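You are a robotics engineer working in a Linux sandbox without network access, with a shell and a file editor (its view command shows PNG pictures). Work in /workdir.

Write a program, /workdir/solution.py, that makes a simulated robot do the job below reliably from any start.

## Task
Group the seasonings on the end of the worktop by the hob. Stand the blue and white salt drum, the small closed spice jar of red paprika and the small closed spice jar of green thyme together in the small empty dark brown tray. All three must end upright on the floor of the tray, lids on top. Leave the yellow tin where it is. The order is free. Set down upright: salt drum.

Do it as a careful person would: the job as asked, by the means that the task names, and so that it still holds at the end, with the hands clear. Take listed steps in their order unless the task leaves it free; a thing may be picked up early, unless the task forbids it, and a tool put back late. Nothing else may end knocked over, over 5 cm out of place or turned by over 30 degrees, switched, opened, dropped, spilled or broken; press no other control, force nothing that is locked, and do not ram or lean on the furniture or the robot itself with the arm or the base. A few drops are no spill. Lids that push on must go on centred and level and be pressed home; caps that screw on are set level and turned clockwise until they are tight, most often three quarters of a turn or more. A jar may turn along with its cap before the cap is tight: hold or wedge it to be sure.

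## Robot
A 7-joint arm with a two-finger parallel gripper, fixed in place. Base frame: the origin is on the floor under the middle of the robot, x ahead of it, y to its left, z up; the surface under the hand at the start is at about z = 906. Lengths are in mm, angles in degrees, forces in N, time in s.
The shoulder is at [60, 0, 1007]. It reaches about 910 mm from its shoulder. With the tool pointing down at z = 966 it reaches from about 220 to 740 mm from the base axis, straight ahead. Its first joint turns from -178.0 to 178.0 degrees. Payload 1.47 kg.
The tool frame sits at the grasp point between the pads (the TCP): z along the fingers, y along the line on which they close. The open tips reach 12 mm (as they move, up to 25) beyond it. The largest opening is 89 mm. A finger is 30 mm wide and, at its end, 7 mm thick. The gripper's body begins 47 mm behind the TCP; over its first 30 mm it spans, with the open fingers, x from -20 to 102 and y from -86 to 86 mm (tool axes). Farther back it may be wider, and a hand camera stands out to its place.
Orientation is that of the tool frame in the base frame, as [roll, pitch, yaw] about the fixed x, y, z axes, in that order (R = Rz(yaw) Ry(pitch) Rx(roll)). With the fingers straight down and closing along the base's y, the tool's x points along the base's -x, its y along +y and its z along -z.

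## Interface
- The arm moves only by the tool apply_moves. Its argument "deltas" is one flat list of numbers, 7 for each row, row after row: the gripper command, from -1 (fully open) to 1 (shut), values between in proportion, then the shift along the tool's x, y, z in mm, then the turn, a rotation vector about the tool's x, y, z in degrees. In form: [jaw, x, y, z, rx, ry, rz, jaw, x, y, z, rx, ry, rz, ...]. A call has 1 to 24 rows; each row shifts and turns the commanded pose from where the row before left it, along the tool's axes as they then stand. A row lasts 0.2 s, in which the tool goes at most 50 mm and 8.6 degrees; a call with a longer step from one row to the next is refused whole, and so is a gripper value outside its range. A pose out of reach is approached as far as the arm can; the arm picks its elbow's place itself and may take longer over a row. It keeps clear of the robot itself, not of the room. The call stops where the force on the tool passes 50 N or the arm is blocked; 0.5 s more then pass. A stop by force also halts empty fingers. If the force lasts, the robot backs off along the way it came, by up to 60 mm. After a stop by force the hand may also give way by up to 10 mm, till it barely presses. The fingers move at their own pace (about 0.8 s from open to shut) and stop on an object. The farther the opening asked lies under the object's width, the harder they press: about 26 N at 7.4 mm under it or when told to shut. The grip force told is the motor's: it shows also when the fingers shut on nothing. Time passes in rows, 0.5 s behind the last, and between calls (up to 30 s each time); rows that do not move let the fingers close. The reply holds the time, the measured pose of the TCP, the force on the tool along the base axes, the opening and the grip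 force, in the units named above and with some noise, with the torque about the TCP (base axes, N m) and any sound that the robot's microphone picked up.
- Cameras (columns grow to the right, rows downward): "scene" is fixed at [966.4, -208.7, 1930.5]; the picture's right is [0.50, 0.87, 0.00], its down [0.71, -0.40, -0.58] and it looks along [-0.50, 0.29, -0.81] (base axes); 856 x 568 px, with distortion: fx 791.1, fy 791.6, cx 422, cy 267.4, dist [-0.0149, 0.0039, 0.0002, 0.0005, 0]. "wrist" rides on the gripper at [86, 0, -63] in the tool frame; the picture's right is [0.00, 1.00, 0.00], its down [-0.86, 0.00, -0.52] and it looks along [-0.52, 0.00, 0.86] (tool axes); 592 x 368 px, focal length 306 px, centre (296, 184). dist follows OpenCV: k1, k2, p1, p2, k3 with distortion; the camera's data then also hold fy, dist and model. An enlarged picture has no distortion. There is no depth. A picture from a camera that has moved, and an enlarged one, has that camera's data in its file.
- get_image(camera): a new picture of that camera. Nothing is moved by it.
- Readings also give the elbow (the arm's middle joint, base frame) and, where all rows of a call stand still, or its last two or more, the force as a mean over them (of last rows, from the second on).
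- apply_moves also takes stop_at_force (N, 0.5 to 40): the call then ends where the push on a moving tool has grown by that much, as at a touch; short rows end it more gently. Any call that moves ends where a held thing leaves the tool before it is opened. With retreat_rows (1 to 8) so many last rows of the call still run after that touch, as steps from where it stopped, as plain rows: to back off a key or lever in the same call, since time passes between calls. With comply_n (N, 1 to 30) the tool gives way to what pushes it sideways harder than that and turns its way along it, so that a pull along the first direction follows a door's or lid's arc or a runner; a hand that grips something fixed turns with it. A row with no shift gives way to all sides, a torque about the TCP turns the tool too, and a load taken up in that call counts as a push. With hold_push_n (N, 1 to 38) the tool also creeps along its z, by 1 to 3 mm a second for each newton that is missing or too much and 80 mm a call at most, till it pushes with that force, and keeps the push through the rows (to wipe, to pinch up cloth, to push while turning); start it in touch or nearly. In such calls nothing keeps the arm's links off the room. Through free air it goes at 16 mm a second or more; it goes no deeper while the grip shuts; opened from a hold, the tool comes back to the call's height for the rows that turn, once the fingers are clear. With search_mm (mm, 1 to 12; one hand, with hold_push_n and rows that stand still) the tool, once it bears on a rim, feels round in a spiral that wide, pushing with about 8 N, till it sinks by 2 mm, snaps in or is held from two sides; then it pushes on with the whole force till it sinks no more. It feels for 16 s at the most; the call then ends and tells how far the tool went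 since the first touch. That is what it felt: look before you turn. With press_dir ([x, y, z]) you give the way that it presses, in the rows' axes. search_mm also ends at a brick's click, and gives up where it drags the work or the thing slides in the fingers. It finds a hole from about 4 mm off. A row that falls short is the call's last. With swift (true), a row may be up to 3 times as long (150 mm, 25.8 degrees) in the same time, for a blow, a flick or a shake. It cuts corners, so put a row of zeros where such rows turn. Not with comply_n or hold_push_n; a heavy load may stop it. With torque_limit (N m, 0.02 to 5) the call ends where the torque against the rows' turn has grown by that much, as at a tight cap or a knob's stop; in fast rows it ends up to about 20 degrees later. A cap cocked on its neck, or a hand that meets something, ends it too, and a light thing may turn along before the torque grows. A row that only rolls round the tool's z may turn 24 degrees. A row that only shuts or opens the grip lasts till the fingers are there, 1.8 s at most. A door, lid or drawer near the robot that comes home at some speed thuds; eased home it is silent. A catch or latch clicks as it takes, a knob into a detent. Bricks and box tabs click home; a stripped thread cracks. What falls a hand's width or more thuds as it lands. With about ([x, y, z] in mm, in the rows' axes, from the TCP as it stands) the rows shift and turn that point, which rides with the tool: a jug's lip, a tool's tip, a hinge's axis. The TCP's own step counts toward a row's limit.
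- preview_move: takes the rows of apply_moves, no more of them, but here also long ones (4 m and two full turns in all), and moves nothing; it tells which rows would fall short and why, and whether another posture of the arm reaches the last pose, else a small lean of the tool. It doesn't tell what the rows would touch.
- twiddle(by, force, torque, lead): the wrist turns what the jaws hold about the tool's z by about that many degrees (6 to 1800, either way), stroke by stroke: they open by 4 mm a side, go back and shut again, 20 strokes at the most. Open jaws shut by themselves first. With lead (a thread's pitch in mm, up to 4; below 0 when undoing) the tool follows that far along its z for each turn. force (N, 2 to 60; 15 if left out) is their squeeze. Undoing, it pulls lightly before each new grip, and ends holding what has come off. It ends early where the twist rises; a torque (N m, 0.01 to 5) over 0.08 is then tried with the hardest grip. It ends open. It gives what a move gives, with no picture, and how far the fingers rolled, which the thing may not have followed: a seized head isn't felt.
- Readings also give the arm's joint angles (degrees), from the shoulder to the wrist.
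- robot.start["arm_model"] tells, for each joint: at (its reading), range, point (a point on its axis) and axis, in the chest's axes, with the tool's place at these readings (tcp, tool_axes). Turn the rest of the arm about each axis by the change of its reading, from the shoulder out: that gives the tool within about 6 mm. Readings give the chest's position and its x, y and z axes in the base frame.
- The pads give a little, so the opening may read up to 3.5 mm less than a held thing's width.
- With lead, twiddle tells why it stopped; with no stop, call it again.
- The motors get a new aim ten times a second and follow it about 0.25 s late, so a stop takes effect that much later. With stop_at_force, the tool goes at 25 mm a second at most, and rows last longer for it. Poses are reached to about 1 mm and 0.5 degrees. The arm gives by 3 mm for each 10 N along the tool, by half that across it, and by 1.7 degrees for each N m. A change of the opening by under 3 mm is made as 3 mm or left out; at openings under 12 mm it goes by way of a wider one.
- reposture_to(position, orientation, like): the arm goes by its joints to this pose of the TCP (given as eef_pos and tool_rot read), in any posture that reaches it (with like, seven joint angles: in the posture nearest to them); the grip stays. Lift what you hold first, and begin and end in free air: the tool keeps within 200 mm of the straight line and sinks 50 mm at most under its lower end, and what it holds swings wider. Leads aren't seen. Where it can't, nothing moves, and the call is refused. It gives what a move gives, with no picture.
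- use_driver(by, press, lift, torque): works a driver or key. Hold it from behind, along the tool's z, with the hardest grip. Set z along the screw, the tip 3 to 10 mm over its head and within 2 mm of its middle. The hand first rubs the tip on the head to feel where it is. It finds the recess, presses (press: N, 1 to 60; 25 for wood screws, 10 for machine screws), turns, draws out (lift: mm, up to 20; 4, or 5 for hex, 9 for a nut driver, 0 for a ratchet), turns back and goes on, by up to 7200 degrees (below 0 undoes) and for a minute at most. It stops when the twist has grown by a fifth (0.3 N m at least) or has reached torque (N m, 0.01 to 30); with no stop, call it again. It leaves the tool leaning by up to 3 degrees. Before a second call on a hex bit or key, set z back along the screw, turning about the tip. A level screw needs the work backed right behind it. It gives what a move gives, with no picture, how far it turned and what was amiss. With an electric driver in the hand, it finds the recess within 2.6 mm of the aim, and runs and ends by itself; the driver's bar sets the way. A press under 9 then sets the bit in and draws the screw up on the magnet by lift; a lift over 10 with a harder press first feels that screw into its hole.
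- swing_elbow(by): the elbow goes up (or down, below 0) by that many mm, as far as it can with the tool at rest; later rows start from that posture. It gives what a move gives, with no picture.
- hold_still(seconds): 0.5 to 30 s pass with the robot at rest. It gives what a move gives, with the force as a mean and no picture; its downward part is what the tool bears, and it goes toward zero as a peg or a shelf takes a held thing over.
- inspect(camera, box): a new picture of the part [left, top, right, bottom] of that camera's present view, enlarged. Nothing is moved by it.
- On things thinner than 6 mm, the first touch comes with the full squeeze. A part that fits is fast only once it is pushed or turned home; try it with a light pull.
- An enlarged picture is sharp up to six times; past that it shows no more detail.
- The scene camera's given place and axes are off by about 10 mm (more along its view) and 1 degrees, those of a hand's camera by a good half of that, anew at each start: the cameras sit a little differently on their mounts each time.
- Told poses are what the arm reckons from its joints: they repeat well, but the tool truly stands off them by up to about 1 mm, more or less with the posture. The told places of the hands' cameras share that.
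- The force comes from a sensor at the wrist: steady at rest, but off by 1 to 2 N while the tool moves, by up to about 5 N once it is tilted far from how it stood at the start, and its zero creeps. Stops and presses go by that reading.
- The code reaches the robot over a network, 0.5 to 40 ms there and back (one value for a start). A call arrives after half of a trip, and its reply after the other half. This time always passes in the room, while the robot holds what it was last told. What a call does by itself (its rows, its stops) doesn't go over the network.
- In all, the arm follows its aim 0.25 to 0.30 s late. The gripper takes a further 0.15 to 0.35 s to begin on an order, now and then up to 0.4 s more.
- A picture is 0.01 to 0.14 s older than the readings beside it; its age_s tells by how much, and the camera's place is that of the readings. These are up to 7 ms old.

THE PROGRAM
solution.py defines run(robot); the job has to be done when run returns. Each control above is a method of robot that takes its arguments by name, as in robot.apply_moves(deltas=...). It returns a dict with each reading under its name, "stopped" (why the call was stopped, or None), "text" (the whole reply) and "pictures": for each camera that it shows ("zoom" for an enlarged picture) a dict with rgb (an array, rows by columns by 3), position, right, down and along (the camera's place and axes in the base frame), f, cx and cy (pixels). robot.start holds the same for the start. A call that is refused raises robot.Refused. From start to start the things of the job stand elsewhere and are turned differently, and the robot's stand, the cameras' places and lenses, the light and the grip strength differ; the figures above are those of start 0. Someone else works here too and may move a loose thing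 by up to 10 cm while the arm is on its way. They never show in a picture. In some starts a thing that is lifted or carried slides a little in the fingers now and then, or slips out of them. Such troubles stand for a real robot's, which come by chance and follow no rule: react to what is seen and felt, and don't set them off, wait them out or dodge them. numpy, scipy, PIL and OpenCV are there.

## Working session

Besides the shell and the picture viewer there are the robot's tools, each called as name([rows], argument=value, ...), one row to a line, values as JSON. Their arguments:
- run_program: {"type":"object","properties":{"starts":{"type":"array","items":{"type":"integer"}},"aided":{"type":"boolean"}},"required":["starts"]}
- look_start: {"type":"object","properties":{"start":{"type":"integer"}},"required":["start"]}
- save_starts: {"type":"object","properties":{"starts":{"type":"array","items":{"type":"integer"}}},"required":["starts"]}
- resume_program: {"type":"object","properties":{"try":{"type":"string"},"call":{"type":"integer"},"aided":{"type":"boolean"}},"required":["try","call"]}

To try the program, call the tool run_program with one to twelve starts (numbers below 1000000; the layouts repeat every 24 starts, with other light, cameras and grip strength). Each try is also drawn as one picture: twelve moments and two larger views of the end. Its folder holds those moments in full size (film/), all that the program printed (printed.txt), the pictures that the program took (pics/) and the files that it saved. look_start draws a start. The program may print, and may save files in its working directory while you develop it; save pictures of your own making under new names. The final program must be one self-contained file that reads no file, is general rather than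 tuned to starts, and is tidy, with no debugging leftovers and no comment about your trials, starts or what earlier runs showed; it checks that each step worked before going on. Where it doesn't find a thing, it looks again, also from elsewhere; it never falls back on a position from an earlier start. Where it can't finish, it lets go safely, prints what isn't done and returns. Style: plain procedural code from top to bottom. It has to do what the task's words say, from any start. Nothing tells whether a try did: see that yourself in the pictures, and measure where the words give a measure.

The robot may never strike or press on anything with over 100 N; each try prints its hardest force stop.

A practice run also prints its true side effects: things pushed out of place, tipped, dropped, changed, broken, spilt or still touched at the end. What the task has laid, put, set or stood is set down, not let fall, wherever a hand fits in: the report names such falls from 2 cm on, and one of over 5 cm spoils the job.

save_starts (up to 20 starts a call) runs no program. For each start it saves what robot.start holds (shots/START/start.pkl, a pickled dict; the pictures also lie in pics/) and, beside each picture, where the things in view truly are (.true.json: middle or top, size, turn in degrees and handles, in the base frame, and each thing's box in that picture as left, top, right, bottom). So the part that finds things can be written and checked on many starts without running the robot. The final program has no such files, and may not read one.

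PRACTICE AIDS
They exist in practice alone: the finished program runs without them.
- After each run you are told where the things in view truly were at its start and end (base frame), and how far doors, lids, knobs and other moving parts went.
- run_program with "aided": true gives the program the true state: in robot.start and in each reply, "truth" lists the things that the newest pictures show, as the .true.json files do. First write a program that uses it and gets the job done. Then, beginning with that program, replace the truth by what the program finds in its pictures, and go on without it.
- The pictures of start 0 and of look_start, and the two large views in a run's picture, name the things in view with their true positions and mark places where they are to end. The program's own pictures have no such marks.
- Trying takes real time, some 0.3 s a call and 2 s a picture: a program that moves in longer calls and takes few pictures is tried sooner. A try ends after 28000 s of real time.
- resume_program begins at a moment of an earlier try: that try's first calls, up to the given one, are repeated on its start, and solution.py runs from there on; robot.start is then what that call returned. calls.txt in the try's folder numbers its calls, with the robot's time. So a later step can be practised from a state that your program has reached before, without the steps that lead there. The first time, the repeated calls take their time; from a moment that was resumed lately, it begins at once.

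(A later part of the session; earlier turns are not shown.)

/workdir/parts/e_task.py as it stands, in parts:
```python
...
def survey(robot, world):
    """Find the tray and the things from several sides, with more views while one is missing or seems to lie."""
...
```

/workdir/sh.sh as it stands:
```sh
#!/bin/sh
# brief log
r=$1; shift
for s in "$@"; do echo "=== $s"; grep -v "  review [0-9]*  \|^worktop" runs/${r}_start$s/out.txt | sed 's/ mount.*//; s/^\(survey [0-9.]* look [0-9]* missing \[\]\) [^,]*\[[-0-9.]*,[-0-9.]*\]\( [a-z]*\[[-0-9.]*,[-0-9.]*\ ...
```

```bash
cd /workdir && cat > ev.sh <<'E'
#!/bin/sh
# only the events of a batch
for d in runs/$1_*; do s=${d##*start}; ./sh.sh $1 $s | grep -v "^ touch -\?[01]\.\|^survey.*missing \[\] tra\|^PLAN .* tray [0-9][0-9]\? \|^The salt\|SLIDE [0-9]* [3-6]\.[05] " | sed 's/\(\.[0-9]\)[0-9]*/\1/g' | cut -c1-${2:-150}; done
E
chmod +x ev.sh; ./ev.sh 013; cat runs/013_start133/out.txt | sed 's/  */ /g; s/mount.*//' | grep -v review | cut -c1-170
```

```text
=== 130
 touch 2.4 [0.0, 0.1, -5.3] 68.4
END 189.3 155
=== 131
 touch 3.1 [-0.1, 0.3, -4.7] 67.9
END 186.2 153
=== 132
 SLIDE 8 36.0 35.5 pap[-0.3,-0.5,-0.4]
Letting go and looking again: the paprika has slipped in the fingers.
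 SLIDE 17 15.0 40.1 pap[-1.7,-0.4,0.7]
 SLIDE 30 29.0 39.5 thy[-0.9,0.4,0.2]
Letting go and looking again: the thyme has slipped in the fingers.
 touch 2.1 [-0.2, 0.3, -5.2] 68.0
END 329.2 235
=== 133
survey 39.4 look 4 missing ['thyme'] sal[0.4,-1.1] tin[0.7,-1.8] tub[2.8,-0.7] pap[-26.5,108.8] tra[0.4,0.2,-0.7]
survey 65.9 look 6 missing ['paprika', 'thyme'] tin[0.4,-1.1] tub[1.7,-0.4] sal[0.2,-0.5] tra[0.2,0.2,-0.5]
Letting go and looking again: the thyme is not where it was.
END 338.3 176
=== 135
END 211.1 160
=== 137
 SLIDE 30 37.5 69.6 sal[0.7,0.8,3.9]
Letting go and looking again: the salt has slipped in the fingers.
 touch 3.7 [0.2, 0.1, -3.6] 69.6
END 238.4 194
=== 146
END 198.8 161
=== 147
END 201.7 152
=== 148
survey 34.9 look 6 missing ['tub'] sal[-0.9,2.0] tin[-0.9,2.4] pap[-0.9,1.9] thy[-0.9,2.2] tra[-0.2,2.3,-0.4]
 SLIDE 37 45.9 69.6 sal[-11.1,11.1,-3.2,-0.5,7.0]
Letting go and looking again: the salt has slipped in the fingers.
 touch 3.0 [-0.4, -0.6, -5.4] 68.1
END 304.3 220
=== 150
END 199.1 160
=== 151
END 198.6 155
=== 153
END 188.8 162
worktop 2 [562. -78. 900. 45. 0.] 11.3
worktop 4 [562. -64. 900. 45. 0.] 8.6
worktop 4 [562. -64. 900. 45. 0.] 8.7
survey 39.4 look 4 missing ['thyme'] sal[0.4,-1.1] tin[0.7,-1.8] tub[2.8,-0.7] pap[-26.5,108.8] tra[0.4,0.2,-0.7] 
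worktop 6 [559. -67. 900. 45. 0.] 8.0
worktop 6 [559. -67. 900. 45. 0.] 8.0
survey 65.9 look 6 missing ['paprika', 'thyme'] tin[0.4,-1.1] tub[1.7,-0.4] sal[0.2,-0.5] tra[0.2,0.2,-0.5] 
worktop 6 [554. -66. 900. 44. 0.] 8.2
worktop 6 [554. -66. 900. 44. 0.] 8.2
survey 101.8 look 9 missing [] tin[0.2,-1.3] tub[0.5,-1.3] sal[0.4,-1.0] pap[0.3,-1.2] thy[-37.3,-151.2] tra[1.1,-0.1,-0.2] 
PLAN 101.8 paprika tray 9 [ 0. 0. 18. 0.] [633. 59. 965. -50. 0.] [375. 217. 969. -50. 0.] 1.5
Letting go and looking again: the thyme is not where it was.
survey 157.6 look 14 missing [] tin[0.5,-1.3] tub[0.9,-0.6] sal[0.4,-0.8] pap[0.8,-1.3] thy[-41.8,-133.7] tra[1.1,-0.2,-0.3] 
PLAN 157.6 paprika tray 10 [ 0. 0. 18. 0.] [634. 59. 965. 145. 0.] [375. 217. 969. 150. 0.] 1.7
 touch -0.1 [0.1, 0.1, 0.6] 40.2
survey 262.8 look 30 missing [] tin[0.5,-1.3] tub[0.8,-0.6] sal[0.5,-0.9] pap[0.6,-0.5] thy[-272.9,-85.8] tra[0.9,-0.2,-0.3] 
PLAN 262.8 salt tray 4 [ 0. 0. 22. 0.] [621. 162. 985. 150. 0.] [447. 220. 989. 150. 0.] 0.2
 SLIDE 34 4.0 67.5 sal[-0.3,-0.2,-0.0]
 touch 0.3 [-0.1, -0.3, -4.6] 67.5
survey 338.3 look 44 missing [] tin[0.3,-1.3] tub[0.6,-0.8] sal[0.7,-0.7] pap[0.3,-0.0] thy[-273.4,-85.7] tra[0.9,-0.1,-0.3] 
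The salt drum, the paprika jar and the thyme jar stand in the tray.
END 338.3 176
```

```bash
cd /workdir && ls && wc -l parts/*.py && ls runs | tail -15 && ls -la runs/013_start133
```

```text
build.sh
col.py
data.py
dev.py
ed.py
ed1.py
ed2.py
ed3.py
ed4.py
ed5.py
ed6.py
ed7.py
ev.sh
kit.py
mont.py
parts
parts_v1
parts_v2
parts_v3
parts_v4
pics
rect.py
runs
sh.sh
shots
showlog.py
solution.py
start0
summ.py
summ2.py
t1.py
t10.py
t11.py
t12.py
t12b.py
t13.py
t14.py
t15.py
t16.py
t17.py
t18.py
t19.py
t2.py
t20.py
t21.py
t22.py
t23.py
t24.py
t25.py
t26.py
t27.py
t28.py
t29.py
t3.py
t30.py
t31.py
t32.py
t33.py
t34.py
t35.py
t36.py
t37.py
t38.py
t39.py
t4.py
t40.py
t5.py
t6.py
t7.py
t8.py
t9.py
tmp
tri.py
tri2.py
  236 parts/a_head.py
  110 parts/aided.py
  347 parts/b_plan.py
   50 parts/base0.py
   88 parts/c_move.py
  450 parts/d_see.py
  293 parts/e_task.py
   25 parts/exp1.py
   12 parts/exp2.py
   43 parts/kin0.py
   46 parts/reg0.py
   52 parts/z_dev.py
   29 parts/z_slide.py
   27 parts/z_tip.py
 1808 total
012_start152
012_start154
012_start155
013_start130
013_start131
013_start132
013_start133
013_start135
013_start137
013_start146
013_start147
013_start148
013_start150
013_start151
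013_start153
total 34332
drwxr-xr-x  4 agent agent     4096 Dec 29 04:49 .
drwxr-xr-x 74 agent agent     4096 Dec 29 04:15 ..
-rw-r--r--  1 agent agent     2883 Jan  1  1970 calls.txt
drwxr-xr-x  2 agent agent     4096 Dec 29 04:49 film
-rw-r--r--  1 agent agent  1550890 Jan  1  1970 film.png
-rw-r--r--  1 agent agent 33501393 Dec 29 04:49 log.pkl
-rw-r--r--  1 agent agent     2157 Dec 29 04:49 out.txt
drwxr-xr-x  2 agent agent     4096 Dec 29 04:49 pics
-rw-r--r--  1 agent agent        0 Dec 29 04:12 printed.txt
-rw-r--r--  1 agent agent    70978 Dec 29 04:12 solution.py
```

```bash
cd /workdir && cat parts/a_head.py && cat parts/d_see.py
```

```text
"""Stand the salt drum, the paprika jar and the thyme jar in the small brown tray.

Lengths are in mm, angles in degrees, all in the base frame unless said otherwise.
A tool pose is [x, y, z, heading, pitch]: the fingers close along a level line, the camera is on the
heading's side, and the fingers swing from straight down toward the heading by the pitch.
A thing's pose is [x, y, z, heading, tilt]: its middle, and the lean of its lid toward the heading.
The tray and the worktop have such poses too, at the worktop's height and with no tilt.
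The worktop's own axes start at the front corner of its end: u runs to the wall, v to the hob.
"""
import itertools

import cv2
import numpy as np
from scipy.optimize import least_squares, minimize
from scipy.sparse import csr_matrix
from scipy.sparse.csgraph import dijkstra
from scipy.spatial.transform import Rotation

TOP = 900.0
SIZES = {'paprika': (20, 95), 'thyme': (20, 95), 'salt': (35, 125), 'tin': (41, 150), 'tub': (43, 62)}
WANTED = ('paprika', 'thyme', 'salt')
JARS = ('paprika', 'thyme')
CAP_RADIUS, CAP_HEIGHT = 17.6, 19.0
TRAY_HALF = np.array([75.0, 55.0])
TRAY_WALL, TRAY_FLOOR, TRAY_HEIGHT, TRAY_CORNER = 3.0, 4.0, 25.0, 18.0

# For each thing: the height of its lower part, the colours above that and the colours below.
COLOURS = {
    'salt': (32, {'white': 1, 'blue': 1}, {'blue': 1, 'white': 0.2}),
    'tin': (135, {'white': 1}, {'yellow': 1, 'white': 0.3}),
    'tub': (54, {'white': 1}, {'white': 1}),
    'paprika': (66, {'grey': 1}, {'red': 1, 'white': 0.3}),
    'thyme': (66, {'grey': 1}, {'green': 1, 'white': 0.3}),
    'tray': (0, {'dark': 1}, {'any': 1, 'dark': -0.8}),
}
# Bands under the lid that show how deep a thing is held: its colour, and (from, to, whether it is there).
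LID_MARKS = {
    'salt': ('blue', [(108, 113.5, 0), (113.5, 117.5, 1), (117.5, 123, 0)]),
    'paprika': ('dark', [(68, 76.5, 0), (76.5, 84, 1)]),
    'thyme': ('dark', [(68, 76.5, 0), (76.5, 84, 1)]),
}
SLIDES = np.arange(-6, 50, 0.5)
ENOUGH_EDGE = 18
WORKTOP_TINT = np.array([0.14, 0.32, 4.7])

# The fixed room as boxes (u, v, z from and to), with a margin.
ROOM = np.array([
    [[0, 900], [0, 2000], [0, TOP - 3]],        # worktop
    [[30, 540], [369, 950], [0, 907]],          # hob
    [[82, 445], [383, 430], [0, 936]],          # knobs
    [[45, 520], [440, 950], [0, 955]],          # pan supports
    [[90, 230], [445, 615], [0, 1150]],         # coffee pot
    [[664, 900], [-900, 2000], [0, 2500]],      # wall
    [[330, 900], [-235, 200], [1400, 2500]],    # wall cupboard
    [[205, 900], [200, 2000], [1550, 2500]],    # headroom over the hob
    [[355, 900], [-900, -115], [0, 2500]],      # things that stand and hang beyond the end
], float)

# Zones (u, v from and to) that tell the worktop from above, with weights for tan, dark and thin yellow.
WORKTOP_ZONES = [
    ((20, 670, 0, 370), (1, -0.2, 0)),          # the free end
    ((30, 540, 370, 950), (-1, 0.6, 0)),        # hob
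    ((540, 670, 370, 950), (0.5, -0.5, 0)),     # behind the hob
    ((0, 20, 0, 380), (0, 0, 40)),              # strip on the front edge
    ((-110, 0, -110, 950), (-1, 0, -2)),        # in front
    ((0, 670, -110, 0), (-1, 0, -2)),           # beyond the end
    ((670, 770, -110, 950), (-0.7, -0.3, 0)),   # wall
]
WORKTOP_EDGES = np.array([
    [[30, -1, 0], [650, -1, 0]], [[0, 10, 0], [0, 600, 0]], [[670, 10, 0], [670, 600, 0]],
    [[40, 370, 5], [530, 370, 5]], [[31, 380, 5], [31, 600, 5]],
], float)

SHOULDER = np.array([60.0, 0.0, 1007.0])
UPPER_ARM, FOREARM, WRIST_OFFSET, HAND_LENGTH = 297.6, 351.2, 76.0, 247.0
FULL_OPENING, PALM_DEPTH = 89.0, 44.5
CAMERA_PLACE = np.array([86.0, 0.0, -63.0])
CAMERA_AXES = np.array([[0, 1, 0], [-0.855, 0, -0.518], [-0.518, 0, 0.855]]).T
MOUNT_SPREAD = np.array([5, 5, 9, 0.5, 0.5, 0.5])
UP = np.array([0.0, 0.0, 1.0])
CARRY_HEIGHT = 42.0
SAFE_LEVEL = TOP + 195
APPROACH = 85.0
WIDE_GAP, NARROW_GAP = 16.0, 8.0


class Trouble(Exception):
    """A step did not work out."""


# ---------------------------------------------------------------- geometry

def unit(v):
    return v / np.maximum(np.linalg.norm(v, axis=-1, keepdims=True), 1e-9)


def dot(a, b):
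    return np.einsum('...i,...i->...', a, b)


def wrap(angle):
    return (angle + 180.0) % 360.0 - 180.0


def ramp(x, zero, one):
    return np.clip((x - zero) / (one - zero), 0, 1)


def grid(*ranges):
    return np.stack(np.meshgrid(*ranges, indexing='ij'), -1).reshape(-1, len(ranges)).astype(float)


def in_parts(rows, size):
    return np.array_split(rows, len(rows) // size + 1)


def turned(xy, angle):
    c, s = np.cos(np.radians(angle)), np.sin(np.radians(angle))
    return np.stack([c * xy[..., 0] - s * xy[..., 1], s * xy[..., 0] + c * xy[..., 1]], -1)


def to_frame(frame, points):
    return turned(points[..., :2] - frame[..., :2], -frame[..., 3])


def from_frame(frame, points):
    return turned(points[..., :2], frame[..., 3]) + frame[..., :2]


def tool_axes(pose):
    """Rotation matrices whose columns are the tool's x, y and z."""
    h, p = np.radians(pose[..., 3]), np.radians(pose[..., 4])
    x = np.stack([np.cos(p) * np.cos(h), np.cos(p) * np.sin(h), np.sin(p)], -1)
    z = np.stack([np.sin(p) * np.cos(h), np.sin(p) * np.sin(h), -np.cos(p)], -1)
    return np.stack([x, np.cross(z, x), z], -1)


def lid_direction(pose):
    h, t = np.radians(pose[..., 3]), np.radians(pose[..., 4])
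    return np.stack([np.sin(t) * np.cos(h), np.sin(t) * np.sin(h), np.cos(t)], -1)


def body_axes(pose):
    """Rotation matrices whose columns are a thing's own x, y and z; z points to its lid."""
    z = lid_direction(pose)
    y = tool_axes(pose)[..., 1] * -1
    return np.stack([np.cross(y, z), y, z], -1)


def placed(pose, local):
    """Base coordinates of points (M, 3) that are given in a thing's own axes."""
    return pose[..., None, :3] + local @ np.swapaxes(body_axes(pose), -1, -2)


def shifted(pose, by):
    out = np.array(pose, float)
    out[..., :3] += by
    return out


def backed_off(pose, distance):
    return shifted(pose, -distance * tool_axes(pose)[..., 2])


def bearing(points):
    return np.degrees(np.arctan2(points[..., 1] - SHOULDER[1], points[..., 0] - SHOULDER[0]))


def unwound(pose):
    """The same pose, with its heading within half a turn of the arm's own bearing."""
    out = np.array(pose, float)
    out[..., 3] = bearing(out) + wrap(out[..., 3] - bearing(out))
    return out


def held_pose(tool, grip):
    """Pose of a held thing. A grip is its middle in the tool frame and the pitch that sets it upright."""
    middle = tool[..., :3] + np.einsum('...ij,...j->...i', tool_axes(tool), grip[..., :3])
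    return np.concatenate([middle, tool[..., 3:4], grip[..., 3:] - tool[..., 4:]], -1)


def holding_pose(middle, heading, pitch, grip):
    """Tool pose that has a held thing's middle at the given place."""
    pose = np.zeros(np.shape(heading) + (5,))
    pose[..., 3], pose[..., 4] = heading, pitch
    pose[..., :3] = middle - np.einsum('...ij,...j->...i', tool_axes(pose), grip[..., :3])
    return unwound(pose)


def box_distance(excess):
    """Signed distance to a box, from how far a point lies beyond each pair of its faces."""
    return np.linalg.norm(np.maximum(excess, 0), axis=-1) + np.minimum(excess.max(-1), 0)


def thing_distance(name, pose, points):
    radius, height = SIZES[name]
    d = points - pose[..., :3]
    along = dot(d, lid_direction(pose))
    across = np.sqrt(np.maximum(dot(d, d) - along ** 2, 0))
    return box_distance(np.stack([across - radius, np.abs(along) - height / 2], -1))


def half_height(name, pose):
    """How far a thing's lowest point lies under its middle."""
    radius, height = SIZES[name]
    tilt = np.radians(pose[..., 4])
    return np.abs(np.cos(tilt)) * height / 2 + np.abs(np.sin(tilt)) * radius


def lid_radius(name):
    return CAP_RADIUS if name in JARS else SIZES[name][0]


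def is_upright(pose):
    return abs(pose[4]) < 8


def thing_surface(name):
    """Points on the side of a thing, in its own axes."""
    radius, height = SIZES[name]
    angle, level = grid(np.arange(0, 360, 22.5), [-0.5, -0.2, 0.15, 0.5]).T
    return np.c_[turned(np.array([radius, 0.0]), angle), level * height]


def rim_distance(local):
    """Signed distance to the tray's outer edge, in the tray's own frame."""
    return box_distance(np.abs(local) - TRAY_HALF + TRAY_CORNER) - TRAY_CORNER


def floor_level(world, points):
    """Height of the worktop or of the tray's floor under the points."""
    if world['tray'] is None:
        return np.full(points.shape[:-1], TOP)
    return TOP + TRAY_FLOOR * (rim_distance(to_frame(world['tray'], points)) < 0)


# ---------------------------------------------------------------- pictures

def make_view(picture):
    """A picture with its camera's data."""
    return {'rgb': picture['rgb'].astype('f4'), 'eye': np.array(picture['position'], float),
            'axes': np.column_stack([picture[key] for key in ('right', 'down', 'along')]),
            'focal': picture['f'], 'centre': np.array([picture['cx'], picture['cy']]) - 0.5,
            'bend': picture.get('dist', [0])[0], 'mount': np.zeros(6), 'fingers': []}


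def project(view, points, mount=None):
    """Pixels of points. The mount is the camera's shift and turn from where it is said to be."""
    mount = view['mount'] if mount is None else mount
    local = (points - view['eye'] - view['axes'] @ mount[:3]) @ (view['axes'] @ cv2.Rodrigues(np.radians(mount[3:]))[0])
    xy = local[..., :2] / np.maximum(local[..., 2:], 1)
    if view['bend']:
        xy = xy * (1 + view['bend'] * np.minimum(dot(xy, xy), 2)[..., None])
    return view['centre'] + view['focal'] * xy


def sample(image, pixels):
    """Values of an image at pixels (N, M, 2); zero outside of it."""
    return cv2.remap(image, np.clip(pixels, -9, 9999).astype('f4'), None, cv2.INTER_LINEAR)


def finger_hulls(world):
    """Points round each finger, where the hand now is."""
    half, tip = world['reading']['width'] / 2, finger_reach(world['reading']['width'])
    finger = np.vstack([grid([-16, 16], [half - 1, half + 9], [tip + 1]),
                        grid([-16, 16], [half - 3, half + 22], [tip - 45])])
    return [world['pose'][:3] + (finger * [1, side, 1]) @ world['axes'].T for side in (-1, 1)]


def open_pixels(view, things):
    """Mask of the pixels that neither the fingers nor the given things cover."""
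    mask = np.ones(view['rgb'].shape[:2], 'u1')
    for hull in view['fingers'] + [placed(pose, thing_surface(name)) for name, pose in things.items()]:
        if ((hull - view['eye']) @ view['axes'][:, 2]).max() > 0:
            cv2.fillConvexPoly(mask, cv2.convexHull(np.clip(project(view, hull), -9000, 9000).astype('i4')), 0)
    return cv2.erode(mask, np.ones((7, 7))).astype('f4')


def in_front(view, name, pose, things):
    """Those of the things that may hide the named one."""
    def distance(at):
        return np.linalg.norm((at[:3] - view['eye'])[:2])
    return {other: at for other, at in things.items()
            if other != name and other in SIZES and (name not in SIZES or distance(at) < distance(pose))}


def tints(rgb):
    """Logarithms of red over green, of green over blue and of brightness."""
    logs = np.log(np.concatenate([rgb, rgb.mean(-1, keepdims=True)], -1) + 8)
    return np.stack([logs[..., 0] - logs[..., 1], logs[..., 1] - logs[..., 2], logs[..., 3]], -1)


def contrast(a, b):
    """How much two colours differ, in brightness and above all in hue."""
    change = (a - b) / ((a + b).mean(-1, keepdims=True) / 2 + 25)
    return np.hypot(change.mean(-1), 3 * change.std(-1))


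def worktop_tint(views, worktop=None):
    """The worktop's colour in a camera's pictures; it stands in for a white balance."""
    if worktop is None:
        seen = np.vstack([tints(view['rgb'][2::4, 2::4]).reshape(-1, 3) for view in views])
    else:
        spots = placed(worktop, grid(np.arange(30, 650, 10), np.arange(10, 360, 10), [0]))[:, None]
        seen = np.vstack([tints(sample(view['rgb'], project(view, spots)))[:, 0] for view in views])
    red, yellow, light = seen.T
    tan = (red > 0.07) & (red < 0.32) & (yellow > 0.24 - 0.1 * (worktop is not None)) & (yellow < 0.62) & (light > 3.8)
    return np.median(seen[tan], axis=0) if tan.sum() > 50 else WORKTOP_TINT


def sort_colours(view, tint):
    """Give a view maps of how well each pixel fits each colour."""
    seen = tints(cv2.GaussianBlur(view['rgb'], (0, 0), 0.8)) - tint + WORKTOP_TINT * [1, 1, 0]
    red, yellow, light = np.moveaxis(seen.astype('f4'), -1, 0)
    lime = 0.4 * yellow - red
    dull = ramp(yellow, -0.15, -0.05) * ramp(red, 0.35, 0.22)
    view['colours'] = {
        'any': np.ones_like(light),
        'red': ramp(red, 0.24, 0.42),
        'green': ramp(lime, 0.05, 0.14) * ramp(yellow, 0.2, 0.33) * ramp(light, 0.3, 0.05),
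        'yellow': ramp(lime, 0.04, 0.11) * ramp(yellow, 0.34, 0.48) * ramp(light, -0.25, 0.1),
        'blue': ramp(yellow, 0.03, -0.15),
        'white': ramp(light, 0.15, 0.5) * ramp(yellow, 0.42, 0.28),
        'grey': dull * ramp(yellow, 0.22, 0.13) * ramp(red, 0.1, 0.04) * ramp(light, 0.45, 0.15),
        'dark': dull * ramp(yellow + 0.35 * light, 0.17, 0.03),
        'tan': ramp(yellow, 0.18, 0.3) * ramp(np.abs(lime), 0.12, 0.06) * ramp(light, -0.8, -0.5),
        'sheen': ramp(2 * lime + light, -0.1, 1.4) * ramp(yellow, 0.2, 0.35),
    }


# ---------------------------------------------------------------- finding things by their colours

def find_worktop(views):
    """The worktop's frame, and by how much it beats the best guess that is turned otherwise."""
    x, y = np.meshgrid(*[np.arange(-1500, 1500, 5.0)] * 2)
    total = 0
    for view in views:
        layers = np.dstack([view['colours'][key] for key in ('tan', 'dark', 'sheen', 'any')])
        pixels = project(view, np.dstack([x, y, np.full(x.shape, TOP)]))
        total = total + sample(layers * open_pixels(view, {})[..., None], pixels)
    plan = total[..., :3] / np.maximum(total[..., 3:], 1)
    plan[..., 2] = cv2.morphologyEx(plan[..., 2], cv2.MORPH_TOPHAT, np.ones((7, 7)))

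    def best_place(angle, step, plan):
        u, v = np.meshgrid(*[np.arange(-1300, 1500, step)] * 2)
        pattern = np.zeros((int(1080 / step), int(900 / step), 3), 'f4')
        for corners, weights in WORKTOP_ZONES:
            u0, u1, v0, v1 = np.round((np.array(corners) + 120) / step).astype(int)
            pattern[v0:v1, u0:u1] += weights
        seen = sample(plan, (turned(np.dstack([u, v]), angle) + 1500) / 5)
        score = cv2.matchTemplate(seen, pattern, cv2.TM_CCORR) * (step / 100) ** 2
        origin = np.dstack([u, v])[:score.shape[0], :score.shape[1]] + 120 - step / 2
        score[(np.linalg.norm(origin + [250, 200], axis=-1) > 950) | (origin < 0).all(-1)] = -np.inf
        return score.max(), angle, turned(origin.reshape(-1, 2)[score.argmax()], angle)

    blurred = cv2.GaussianBlur(plan, (0, 0), 1.0)
    guesses = sorted((best_place(angle, 10.0, blurred) for angle in range(0, 360, 3)), key=lambda g: -g[0])
< truncated lines 358-396 >
...rt in in_parts(poses, 2000)])
    return np.sqrt(match)


def alike(name, poses, pose):
    """Which of the poses are turned much like the given one; only the tray shows how it is turned."""
    return (np.abs(wrap(2 * (poses[:, 3] - pose[3]))) < 90) | (name != 'tray')


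def colour_peaks(views, masks, name, poses, count):
    """Yields the poses that match best and lie apart, each improved on a finer grid."""
    match = colour_match(views, masks, name, poses)
    for _ in range(count):
        pose = poses[match.argmax()]
        close = np.linalg.norm((poses - pose)[:, :2], axis=1) < (22 if name in WANTED else 35)
        match[close & alike(name, poses, pose)] = 0
        if name == 'tray':
            near = grid(*[np.arange(-9, 10, 2)] * 2, [0], np.arange(-9, 10, 3), [0])
        elif is_upright(pose):
            near = grid(*[np.arange(-9, 10, 1.5)] * 2, [0], [0], [0])
        else:
            near = grid(*[np.arange(-9, 10, 3)] * 2, [0, 8, 16], np.arange(-12, 13, 6), np.arange(-16, 17, 8))
        fine = colour_match(views, masks, name, pose + near)
        weights = np.exp((fine - fine.max()) / 0.01)
        yield pose + weights @ near / weights.sum()


def resting_poses(world, name, tilts=(0,)):
    """Poses all over the end of the worktop, the tray's floor included."""
    step, headings = (12, range(0, 180, 15)) if name == 'tray' else (14, range(0, 360, 24)) if any(tilts) else (8, [0])
    front, back, hob = (20, 620, 335) if name == 'tray' else (0, 660, 390)
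    poses = grid(np.arange(front, back, step), np.arange(front, hob, step), [TOP], headings, tilts)
    poses[:, :2] = from_frame(world['worktop'], poses)
    if name != 'tray':
        poses[:, 2] = floor_level(world, poses) + half_height(name, poses)
    return poses


# ---------------------------------------------------------------- fitting outlines to edges

def cylinder_edges(radius, low, high, eye, ends):
    """Points and directions of the edges that a cylinder shows to an eye, in its own axes."""
    out = np.c_[turned(np.array([1.0, 0]), np.arange(0, 360, 12)), np.zeros(30)]
    faces = out @ eye > radius
    points, ways = [], []
    for level, shows, bevel in ((low, eye[2] < low, 1.3 * (radius > CAP_RADIUS)), (high, eye[2] > high, 0))[:ends]:
        points += list(((radius - bevel) * out + level * UP)[faces != shows])
        ways += list(np.cross(UP, out)[faces != shows])
    if np.hypot(*eye[:2]) > radius + 0.1 * abs(eye[2]):
        for side, level in grid([-1, 1], np.arange(low + 4, high, 10)):
            angle = np.arctan2(eye[1], eye[0]) + side * np.arccos(radius / np.hypot(*eye[:2]))
            points.append([radius * np.cos(angle), radius * np.sin(angle), level])
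            ways.append(UP)
    elif ends == 1:
        return [], []
    return points, ways


def model_edges(name, eye):
    """Points and directions of the edges that a thing, the tray or the worktop shows to an eye."""
    points, ways = [], []
    if name == 'worktop':
        for a, b in WORKTOP_EDGES:
            count = int(np.linalg.norm(b - a) / 25)
            points += list(np.linspace(a, b, count))
            ways += [unit(b - a)] * count
    elif name == 'tray':
        for angle, share in grid([0, 90, 180, 270], np.linspace(-0.95, 0.95, 12)):
            out = np.r_[turned(np.array([1.0, 0]), angle), 0]
            way = np.cross(UP, out)
            points.append(out * np.r_[TRAY_HALF - 1.8, 0] + share * way * np.r_[TRAY_HALF - TRAY_CORNER, 0] + TRAY_HEIGHT * UP)
            ways.append(way)
    else:
        radius, height = SIZES[name]
        points, ways = cylinder_edges(radius, -height / 2, height / 2 - 27 * (name in JARS), eye, 2 - (name in JARS))
        if name in JARS:
            cap = cylinder_edges(CAP_RADIUS, height / 2 - CAP_HEIGHT, height / 2, eye, 2)
            points, ways = points + cap[0], ways + cap[1]
    return np.reshape(points, (-1, 3)), np.reshape(ways, (-1, 3))


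def find_edges(view, name, pose, things, reach):
    """The model's points in sight, and for each the best edge within reach: pixel, normal and weight."""
    local, ways = model_edges(name, (view['eye'] - pose[:3]) @ body_axes(pose))
    points = placed(pose, local)
    pixels = project(view, points)
    shown = sample(open_pixels(view, in_front(view, name, pose, things)), np.vstack([pixels, [0, 0]])[:, None])[:-1, 0] > 0.99
    if not shown.any():
        return local[:0], pixels[:0], pixels[:0], np.zeros(0)
    local, ways, points, pixels = local[shown], ways[shown], points[shown], pixels[shown]
    along = unit(project(view, placed(pose, local + ways)) - pixels)
    normals = along[:, ::-1] * [1, -1]
    scale = view['focal'] / np.linalg.norm(points - view['eye'], axis=1, keepdims=True)
    span = np.clip(reach * scale, 1.5, 24)
    steps = np.arange(-np.ceil(span.max()) - 2, np.ceil(span.max()) + 2.1, 0.5)
    lines = pixels[:, None] + steps[:, None] * normals[:, None]
    colours = np.mean([sample(view['rgb'], lines + k * along[:, None]) for k in (-2, -1, 0, 1, 2)], axis=0)
    strength = contrast(colours[:, 4:], colours[:, :-4])
    before, here, after, steps = strength[:, :-2], strength[:, 1:-1], strength[:, 2:], steps[3:-3]
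    inside = sample(view['colours']['any'], lines)
    peaks = (here >= np.maximum(before, after)) & (np.abs(steps) <= span) & (inside[:, 6:] * inside[:, :-6] > 0.99)
    best = np.arange(len(local)), (peaks * np.sqrt(here) * np.exp(-0.5 * (steps / span) ** 2)).argmax(1)
    a, b, c = before[best], here[best], after[best]
    offset = steps[best[1]] + 0.25 * np.clip((c - a) / np.maximum(2 * b - a - c, 1e-6), -1, 1)
    return local, pixels + offset[:, None] * normals, normals / np.maximum(scale, 1), peaks[best] * ramp(b, 0.05, 0.3)


def freedoms(name, pose):
    """The ways in which the pose of a thing at rest may be wrong, each by a likely amount."""
    ways = np.diag([10.0, 10, 4, 6, 4])
    return ways[[0, 1, 3]] if name not in SIZES else ways[:2] if is_upright(pose) else ways


def fit_edges(views, poses, things, reaches, calibrate=False):
    """Shift the poses, and the camera's mount if asked, till the outlines lie on the edges."""
    first = dict(poses)
    ways = {name: freedoms(name, pose) for name, pose in poses.items()}
    cuts = np.cumsum([len(ways[name]) for name in first])

    def unpack(x):
        *steps, mount = np.split(x, cuts)
        return {name: first[name] + step @ ways[name] for name, step in zip(first, steps)}, mount * MOUNT_SPREAD if calibrate else None

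    def misses(x):
        now, mount = unpack(x)
        return np.concatenate([0.5 * x] + [weight * dot(project(view, placed(now[name], local), mount) - pixels, normals)
                                           for view, name, (local, pixels, normals, weight) in edges])

    x = np.r_[np.zeros(cuts[-1]), (views[0]['mount'] / MOUNT_SPREAD)[:6 * calibrate]]
    for reach in reaches:
        edges = [(view, name, find_edges(view, name, pose, {**things, **poses}, reach))
                 for view in views for name, pose in poses.items()]
        x = least_squares(misses, x, loss='cauchy', f_scale=reach / 4, max_nfev=10).x
        poses, mount = unpack(x)
        for view in views if calibrate else ():
            view['mount'] = mount
    return poses


def edge_support(views, name, pose, things):
    """How many points of an outline are in sight, and the share of them that lie on an edge."""
    weights = np.concatenate([find_edges(view, name, pose, things, 1.6)[3] for view in views])
    return len(weights), weights.sum() / max(len(weights), 1)


# ---------------------------------------------------------------- knowing where things are

def weigh_up(views, masks, name, guess, others):
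    """A guess fitted to the edges, with the evidence for it: 0 to 1 each for its outline and its colours."""
    pose = fit_edges(views, {name: guess}, others, (14, 7, 4, 2.5) if len(views) > 1 else (7, 4, 2.5))[name]
    count, support = edge_support(views, name, pose, others)
    return pose, support * ramp(count, 0, ENOUGH_EDGE), colour_match(views, masks, name, pose[None])[0]


def guesses(world, views, masks, name):
    """Yields poses at which a thing may be, the likely ones first: upright, then leaning or lying."""
    if name in known_poses(world):
        yield known_poses(world)[name]
    yield from colour_peaks(views, masks, name, resting_poses(world, name), 3 if name in WANTED else 12)
    if name in WANTED:
        yield from colour_peaks(views, masks, name, resting_poses(world, name, (25, 58, 90)), 3)


def locate(world, views, name, others):
    """A thing's pose from several views, or None."""
    masks = [open_pixels(view, others) for view in views]
    finds = []
    for guess in guesses(world, views, masks, name):
        finds.append(weigh_up(views, masks, name, guess, others))
        pose, edges, colours = max(finds, key=lambda find: find[1] + find[2])
        if len(finds) > 1 and edges > (0.87 if name == 'tray' else 0.7) and colours > 0.5:
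            break
    return pose if edges > 0.4 and colours > 0.3 else None


def known_poses(world):
    return {**world['things'], **({} if world['tray'] is None else {'tray': world['tray']})}


def note_pose(world, name, pose):
    if name == 'tray':
        world['tray'] = pose
    else:
        world['things'][name] = pose


def calibrate(world, views):
    """Work out the worktop's frame and colour and the wrist camera's true mount from views of the same scene."""
    for _ in range(2):
        world['tint'] = worktop_tint(views, world['worktop'])
        for view in views:
            sort_colours(view, world['tint'])
        world['worktop'] = find_worktop(views)[0]
    poses = {}
    for name in COLOURS:
        masks = [open_pixels(view, poses) for view in views]
        poses[name] = next(colour_peaks(views, masks, name, resting_poses(world, name), 1))
    world['worktop'] = fit_edges(views, {**poses, 'worktop': world['worktop']}, {}, (12, 8, 5, 3), True)['worktop']


def locate_all(world, views):
    """Note the poses of the tray and all things; returns the names of those that were not found."""
    found = {}
    for name in COLOURS:
        pose = locate(world, views, name, found)
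        if pose is not None:
            found[name] = pose
    world['tray'] = found.get('tray', world['tray'])
    for name, pose in found.items():
        if name in SIZES and is_upright(pose):
            pose[2:] = floor_level(world, pose) + SIZES[name][1] / 2, 0, 0
    found = fit_edges(views, {**found, 'worktop': world['worktop']}, {}, (5, 3, 2, 2), not world['calibrated'])
    world.update(worktop=found.pop('worktop'), mount=views[0]['mount'])
    world['things'] = {name: pose for name, pose in world['things'].items() if name not in WANTED}
    for name, pose in found.items():
        note_pose(world, name, pose)
    return [name for name in COLOURS if name not in found]


def review(world, view, focus):
    """Check the known poses against one view and refine those in focus; returns whether anything has moved."""
    moved = False
    for name, known in known_poses(world).items():
        others = {other: pose for other, pose in world['things'].items() if other != name}
        grazing = name not in focus and unit(view['eye'] - known[:3])[2] < 0.35
        if name == world['held'] or grazing or edge_support([view], name, known, others)[0] < ENOUGH_EDGE:
            continue
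        masks = [open_pixels(view, in_front(view, name, known, others))]
        pose, edges, colours = weigh_up([view], masks, name, known, others)
        if edges < (0.87 if name == 'tray' else 0.7):
            poses = resting_poses(world, name)
            poses = poses[(np.linalg.norm((poses - known)[:, :2], axis=1) < 115) & alike(name, poses, known)]
            rival = weigh_up([view], masks, name, next(colour_peaks([view], masks, name, poses, 1)), others)
            margin = 0.12 if np.linalg.norm((rival[0] - known)[:2]) > 25 else 0.3
            if rival[1] > max(edges + 0.05, 0.62) and rival[2] > 0.45 and sum(rival[1:]) > edges + colours + margin:
                pose, edges, colours = rival
        shift = np.linalg.norm((pose - known)[:2])
        if edges < (0.45 if name in focus else 0.3) - 0.12 * world['doubts'].count(name):
            world['doubts'].append(name)
            raise Trouble(f'the {name} is not where it was')
        if edges > 0.62 and shift > (5 if name in focus else 10):
            note_pose(world, name, pose)
            moved = True
        elif edges > 0.62 and name in focus:
            note_pose(world, name, (pose + known) / 2)
    return moved


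# ---------------------------------------------------------------- watching the held thing

def mark_match(view, name, pose, things):
    """For each of the slides, how well the bands under the lid show where they should."""
    height, (colour, bands) = SIZES[name][1], LID_MARKS[name]
    eye = (view['eye'] - pose[:3]) @ body_axes(pose)
    front = turned(unit(eye[:2]) * lid_radius(name), np.arange(-30, 31, 5))
    levels = np.arange(0.25, height + 6, 0.5)
    pixels = project(view, placed(pose, np.c_[front, np.zeros(len(front))] + (levels - height / 2)[:, None, None] * UP))
    mask = open_pixels({**view, 'fingers': []}, things)
    marked, seen = sample(view['colours'][colour] * mask, pixels).mean(1), sample(mask, pixels).mean(1)
    match = 1
    for low, high, shows in bands:
        band = (levels + SLIDES[:, None] > low) & (levels + SLIDES[:, None] < high)
        share = band @ marked / (band @ seen + 1)
        match = match * (share if shows else 1 - share)
    return match


def rim_match(view, name, pose, things):
    """For each of the slides, how well the lid's far rim lies on an edge; it shows after a long slide."""
    slide, x, y = grid(SLIDES, np.arange(-3, 4), np.arange(-2, 3)).T
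    centres = np.c_[x, y, SIZES[name][1] / 2 - slide][:, None]
    out = np.c_[turned(np.array([1.0, 0]), np.linspace(100, 260, 22)), np.zeros(22)]
    image = np.dstack([cv2.GaussianBlur(view['rgb'], (0, 0), 0.8), open_pixels(view, things)])
    inner, outer = (sample(image, project(view, placed(pose, centres + out * (lid_radius(name) + step))))
                    for step in (-0.8, 0.8))
    seen = inner[..., 3] * outer[..., 3]
    match = dot(ramp(contrast(inner[..., :3], outer[..., :3]), 0.05, 0.25), seen) / (seen.sum(1) + 3)
    return match.reshape(len(SLIDES), -1).max(1) * (SLIDES > 16)


def measure_slide(world, view):
    """How far the held thing has slid out along its axis; a deep grip has the lid out of sight."""
    name = world['held']
    pose = held_pose(world['pose'], world['grip'])
    things = in_front(view, name, pose, world['things'])
    match = mark_match(view, name, pose, things)
    if match.max() < 0.45 and name not in JARS and world['grip'][3] >= 0:
        match = rim_match(view, name, pose, things)
    return SLIDES[match.argmax()] if match.max() >= 0.45 else 0.0
```

```bash
cd /workdir && sed -n 108,170p parts/d_see.py; cat runs/013_start133/out.txt; cat dev.py t37.py
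```

```text
    def best_place(angle, step, plan):
        u, v = np.meshgrid(*[np.arange(-1300, 1500, step)] * 2)
        pattern = np.zeros((int(1080 / step), int(900 / step), 3), 'f4')
        for corners, weights in WORKTOP_ZONES:
            u0, u1, v0, v1 = np.round((np.array(corners) + 120) / step).astype(int)
            pattern[v0:v1, u0:u1] += weights
        seen = sample(plan, (turned(np.dstack([u, v]), angle) + 1500) / 5)
        score = cv2.matchTemplate(seen, pattern, cv2.TM_CCORR) * (step / 100) ** 2
        origin = np.dstack([u, v])[:score.shape[0], :score.shape[1]] + 120 - step / 2
        score[(np.linalg.norm(origin + [250, 200], axis=-1) > 950) | (origin < 0).all(-1)] = -np.inf
        return score.max(), angle, turned(origin.reshape(-1, 2)[score.argmax()], angle)

    blurred = cv2.GaussianBlur(plan, (0, 0), 1.0)
    guesses = sorted((best_place(angle, 10.0, blurred) for angle in range(0, 360, 3)), key=lambda g: -g[0])
    rival = next(guess for guess in guesses if abs(wrap(guess[1] - guesses[0][1])) > 20)
    _, angle, origin = max((best_place(guesses[0][1] + turn, 5.0, plan) for turn in range(-2, 3)), key=lambda g: g[0])
    return np.r_[origin, TOP, angle, 0], guesses[0][0] - rival[0]


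def colour_parts(name):
    """A thing's two parts: points and their normals in its own axes, and the colours that they may have."""
    if name == 'tray':
        spots = grid(np.linspace(-1, 1, 7), np.linspace(-1, 1, 5))
        border = spots[np.abs(spots).max(1) == 1]
        parts = [np.c_[xy, np.full(len(xy), level)] for xy, level in
                 ((spots * (TRAY_HALF - 8), TRAY_HEIGHT - 5), (border * (TRAY_HALF + 10), 10))]
        return [(points, 0 * points + UP, colours) for points, colours in zip(parts, COLOURS[name][1:])]
    (radius, height), (band, lid_colours, body_colours) = SIZES[name], COLOURS[name]
    top = lid_radius(name)
    out = np.c_[turned(np.array([1.0, 0]), np.arange(0, 360, 30)), np.zeros(12)]
    lid = np.vstack([out * (top - 2.5), out[::2] * top / 2]) + UP * height / 2
    upper = np.vstack([out * top + UP * (level - height / 2) for level in np.arange(height - 9, band + 8, -22)] or [out[:0]])
    body = np.vstack([out * radius + UP * (level - height / 2) for level in np.linspace(5, band, 4)])
    return [(np.vstack([lid, upper]), np.vstack([0 * lid + UP, unit(upper * [1, 1, 0])]), lid_colours),
            (body, unit(body * [1, 1, 0]), body_colours)]


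def colour_match(views, masks, name, poses):
    """How well each pose shows a thing's colours, from 0 to 1."""
    def part_match(images, poses, points, normals):
        points, normals = placed(poses, points), normals @ np.swapaxes(body_axes(poses), -1, -2)
        hits, seen = 1, 3
        for view, image in zip(views, images):
            values = sample(image, project(view, points))
            facing = np.maximum(dot(normals, unit(view['eye'] - points)), 0)
            hits, seen = hits + dot(facing, values[..., 0]), seen + dot(facing, values[..., 1])
        return hits / seen

    match = 1
    for points, normals, colours in colour_parts(name):
        fits = [np.minimum(sum(share * view['colours'][key] for key, share in colours.items()), 1) for view in views]
        images = [np.dstack([fit * mask, mask]) for fit, mask in zip(fits, masks)]
        match = match * np.concatenate([part_match(images, part, points, normals) for part in in_parts(poses, 2000)])
    return np.sqrt(match)


def alike(name, poses, pose):
    """Which of the poses are turned much like the given one; only the tray shows how it is turned."""
    return (np.abs(wrap(2 * (poses[:, 3] - pose[3]))) < 90) | (name != 'tray')


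def colour_peaks(views, masks, name, poses, count):
    """Yields the poses that match best and lie apart, each improved on a finer grid."""
worktop 2 [562. -78. 900.  45.   0.] 11.3
worktop 4 [562. -64. 900.  45.   0.] 8.6
worktop 4 [562. -64. 900.  45.   0.] 8.7
survey 39.4 look 4 missing ['thyme'] sal[0.4,-1.1] tin[0.7,-1.8] tub[2.8,-0.7] pap[-26.5,108.8] tra[0.4,0.2,-0.7] mount [ -3.2  -2.1 -14.7  -0.1  -0.4   0. ]
worktop 6 [559. -67. 900.  45.   0.] 8.0
worktop 6 [559. -67. 900.  45.   0.] 8.0
survey 65.9 look 6 missing ['paprika', 'thyme'] tin[0.4,-1.1] tub[1.7,-0.4] sal[0.2,-0.5] tra[0.2,0.2,-0.5] mount [ -2.7  -1.2 -14.9  -0.   -0.5  -0.1]
worktop 6 [554. -66. 900.  44.   0.] 8.2
worktop 6 [554. -66. 900.  44.   0.] 8.2
survey 101.8 look 9 missing [] tin[0.2,-1.3] tub[0.5,-1.3] sal[0.4,-1.0] pap[0.3,-1.2] thy[-37.3,-151.2] tra[1.1,-0.1,-0.2] mount [ -2.5  -1.2 -14.1  -0.1  -0.5  -0.3]
PLAN 101.8 paprika tray 9 [ 0.  0. 18.  0.] [633.  59. 965. -50.   0.] [375. 217. 969. -50.   0.] 1.5
Letting go and looking again: the thyme is not where it was.
survey 157.6 look 14 missing [] tin[0.5,-1.3] tub[0.9,-0.6] sal[0.4,-0.8] pap[0.8,-1.3] thy[-41.8,-133.7] tra[1.1,-0.2,-0.3] mount [ -2.5  -1.2 -14.1  -0.1  -0.5  -0.3]
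PLAN 157.6 paprika tray 10 [ 0.  0. 18.  0.] [634.  59. 965. 145.   0.] [375. 217. 969. 150.   0.] 1.7
  review 15  pap[0.4,-1.1] 0.1
  review 16  pap[0.2,-1.0] 0.1
  review 25  pap[1.1,-0.9,-0.1] tra[0.9,-0.2,-0.3] 0.0
  touch -0.1 [0.1, 0.1, 0.6] 40.2
  review 26  pap[0.5,-0.6] 0.1
survey 262.8 look 30 missing [] tin[0.5,-1.3] tub[0.8,-0.6] sal[0.5,-0.9] pap[0.6,-0.5] thy[-272.9,-85.8] tra[0.9,-0.2,-0.3] mount [ -2.5  -1.2 -14.1  -0.1  -0.5  -0.3]
PLAN 262.8 salt tray 4 [ 0.  0. 22.  0.] [621. 162. 985. 150.   0.] [447. 220. 989. 150.   0.] 0.2
  review 31  sal[0.6,-0.9] 0.0
  review 32  sal[0.6,-0.8] 0.0
  SLIDE 34 4.0 67.5 sal[-0.3,-0.2,-0.0]
  review 39  sal[0.5,-0.8,0.6] pap[0.3,-0.4] thy[-272.9,-85.8] tra[0.9,-0.3,-0.2] 0.1
  touch 0.3 [-0.1, -0.3, -4.6] 67.5
  review 40  sal[0.5,-0.7] 0.1
survey 338.3 look 44 missing [] tin[0.3,-1.3] tub[0.6,-0.8] sal[0.7,-0.7] pap[0.3,-0.0] thy[-273.4,-85.7] tra[0.9,-0.1,-0.3] mount [ -2.5  -1.2 -14.1  -0.1  -0.5  -0.3]
The salt drum, the paprika jar and the thyme jar stand in the tray.
END 338.3 176
import time,sys,pickle
from data import *
import kit
from mont import mont
for f in ('a_head','b_plan','d_see'): exec(compile(open(f'/workdir/parts/{f}.py').read(),f,'exec'))
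def view_of(l):
    tag,st,r=l; v=make_view(r['pictures']['wrist']); v['fingers']=finger_hulls({'pose':st['pose'],'axes':st['axes'],'reading':{'width':st['width']}}); return v
def truths(ls):
    T={}
    for l in ls: T.update(true_state(l[2]))
    for n in T:
        if n in SIZES and l[1]['held']!=n: T[n][2]=TOP+SIZES[n][1]/2+4*(T[n][2]-TOP-SIZES[n][1]/2>2); T[n][4]=0
    if 'tray' in T: T['tray']=np.r_[T['tray'][:2],TOP,T['tray'][2],0]
    return T
def draw(view,poses,edges=(),z=2):
    im=cv2.resize((255*(view['rgb'][...,::-1]/255)**0.7).astype('u1'),None,fx=z,fy=z,interpolation=cv2.INTER_CUBIC)
    for n,p in poses.items():
        l,_=model_edges(n,(view['eye']-p[:3])@body_axes(p))
        for q in project(view,placed(p,l)):
            if np.abs(q).max()<2000: cv2.circle(im,tuple(((q+.5)*z-.5).round().astype(int).tolist()),1,(0,255,0),-1)
    for v,n,(l,f,nn,w) in edges:
        if v is view:
            for q,ww in zip(f,w):
                if ww>0.2: cv2.circle(im,tuple(((q+.5)*z-.5).round().astype(int).tolist()),1,(255,0,255),-1)
    for h in view['fingers']: cv2.polylines(im,[cv2.convexHull((np.clip(project(view,h),-3000,3000)*z).astype('i4'))],True,(255,255,0))
    return im
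def true_worktop(run,L=None):
    s=int(run.split('start')[1])%24; L=L or looks(run)
    K={t['name']:t['centre'] for tag,st,r in L for t in r['truth'] if 'knob' in t['name']}
    a=kit.YAW[s]
    return np.r_[np.array(K['front right ring knob'][:2])-turned(np.array([105.,405]),a),TOP,a,0]

np.set_printoptions(suppress=True,linewidth=220)
def shot_worktop(s):
    R,t=kit.frame(s%24); return np.r_[R@[250,-390]+t,TOP,kit.YAW[s%24],0]
def plan_map(w,routes=(),title=''):
    im=np.full((560,800,3),255,'u1'); P=lambda p:tuple((to_frame(w['worktop'],np.asarray(p))*[1,-1]+[100,500]).round().astype(int).tolist())
    for b in ROOM: cv2.rectangle(im,(int(b[0,0]+100),int(500-b[1,0])),(int(b[0,1]+100),int(500-b[1,1])),(200,200,200) if b[2,0] else (90,90,90))
    C={'salt':(255,0,0),'paprika':(0,0,255),'thyme':(0,160,0),'tin':(0,200,230),'tub':(150,150,150)}
    cv2.polylines(im,[np.array([P(from_frame(w['tray'],TRAY_HALF*k)) for k in([1,1],[1,-1],[-1,-1],[-1,1])])],True,(0,60,120),2)
    for n,p in w['things'].items(): cv2.circle(im,P(p),SIZES[n][0],C[n],-1)
    for n,r in routes:
        cv2.polylines(im,[np.array([P(p) for p in r])],False,C[n],2)
        for p in r: cv2.line(im,P(p),P(p[:2]+turned(np.array([30.,0]),p[3])),(0,0,0),1)
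    cv2.putText(im,title,(5,25),0,.8,(0,0,0),2); return im
def wlooks(run):
    L=pickle.load(open(f'/workdir/runs/{run}/log.pkl','rb')); out=[]
    for i,(n,k,w) in enumerate(L):
        if n=='look':
            r=L[i-1][2]; w['reading']=next(o for m,_,o in L[i::-1] if m!='look' and 'eef_pos' in o); v=make_view(r['pictures']['wrist']); v.update(pose=w['pose'],fingers=finger_hulls(w),mount=w['mount'])
            sort_colours(v,worktop_tint([v]) if w['tint'] is None else w['tint']); out.append((k,w,v,r))
    return out
def label(v,t):
    im=(255*(v['rgb'][...,::-1]/255)**0.7).astype('u1'); cv2.putText(im,t,(5,22),0,.7,(0,255,255),2); return im
from dev import *
ims=[]
for a in sys.argv[1:]:
    run,*idx=a.split(':'); L=wlooks(run)
    for i in map(int,idx):
        k,w,v,r=L[i]; P=known_poses(w)
        if w['held']: P[w['held']]=held_pose(w['pose'],w['grip'])
        im=draw(v,P,z=1); cv2.putText(im,f'{run[4:]} {i} {k}',(5,22),0,.7,(0,255,255),2); ims.append(im)
mont(ims,'tmp/a.png',3,592)
```

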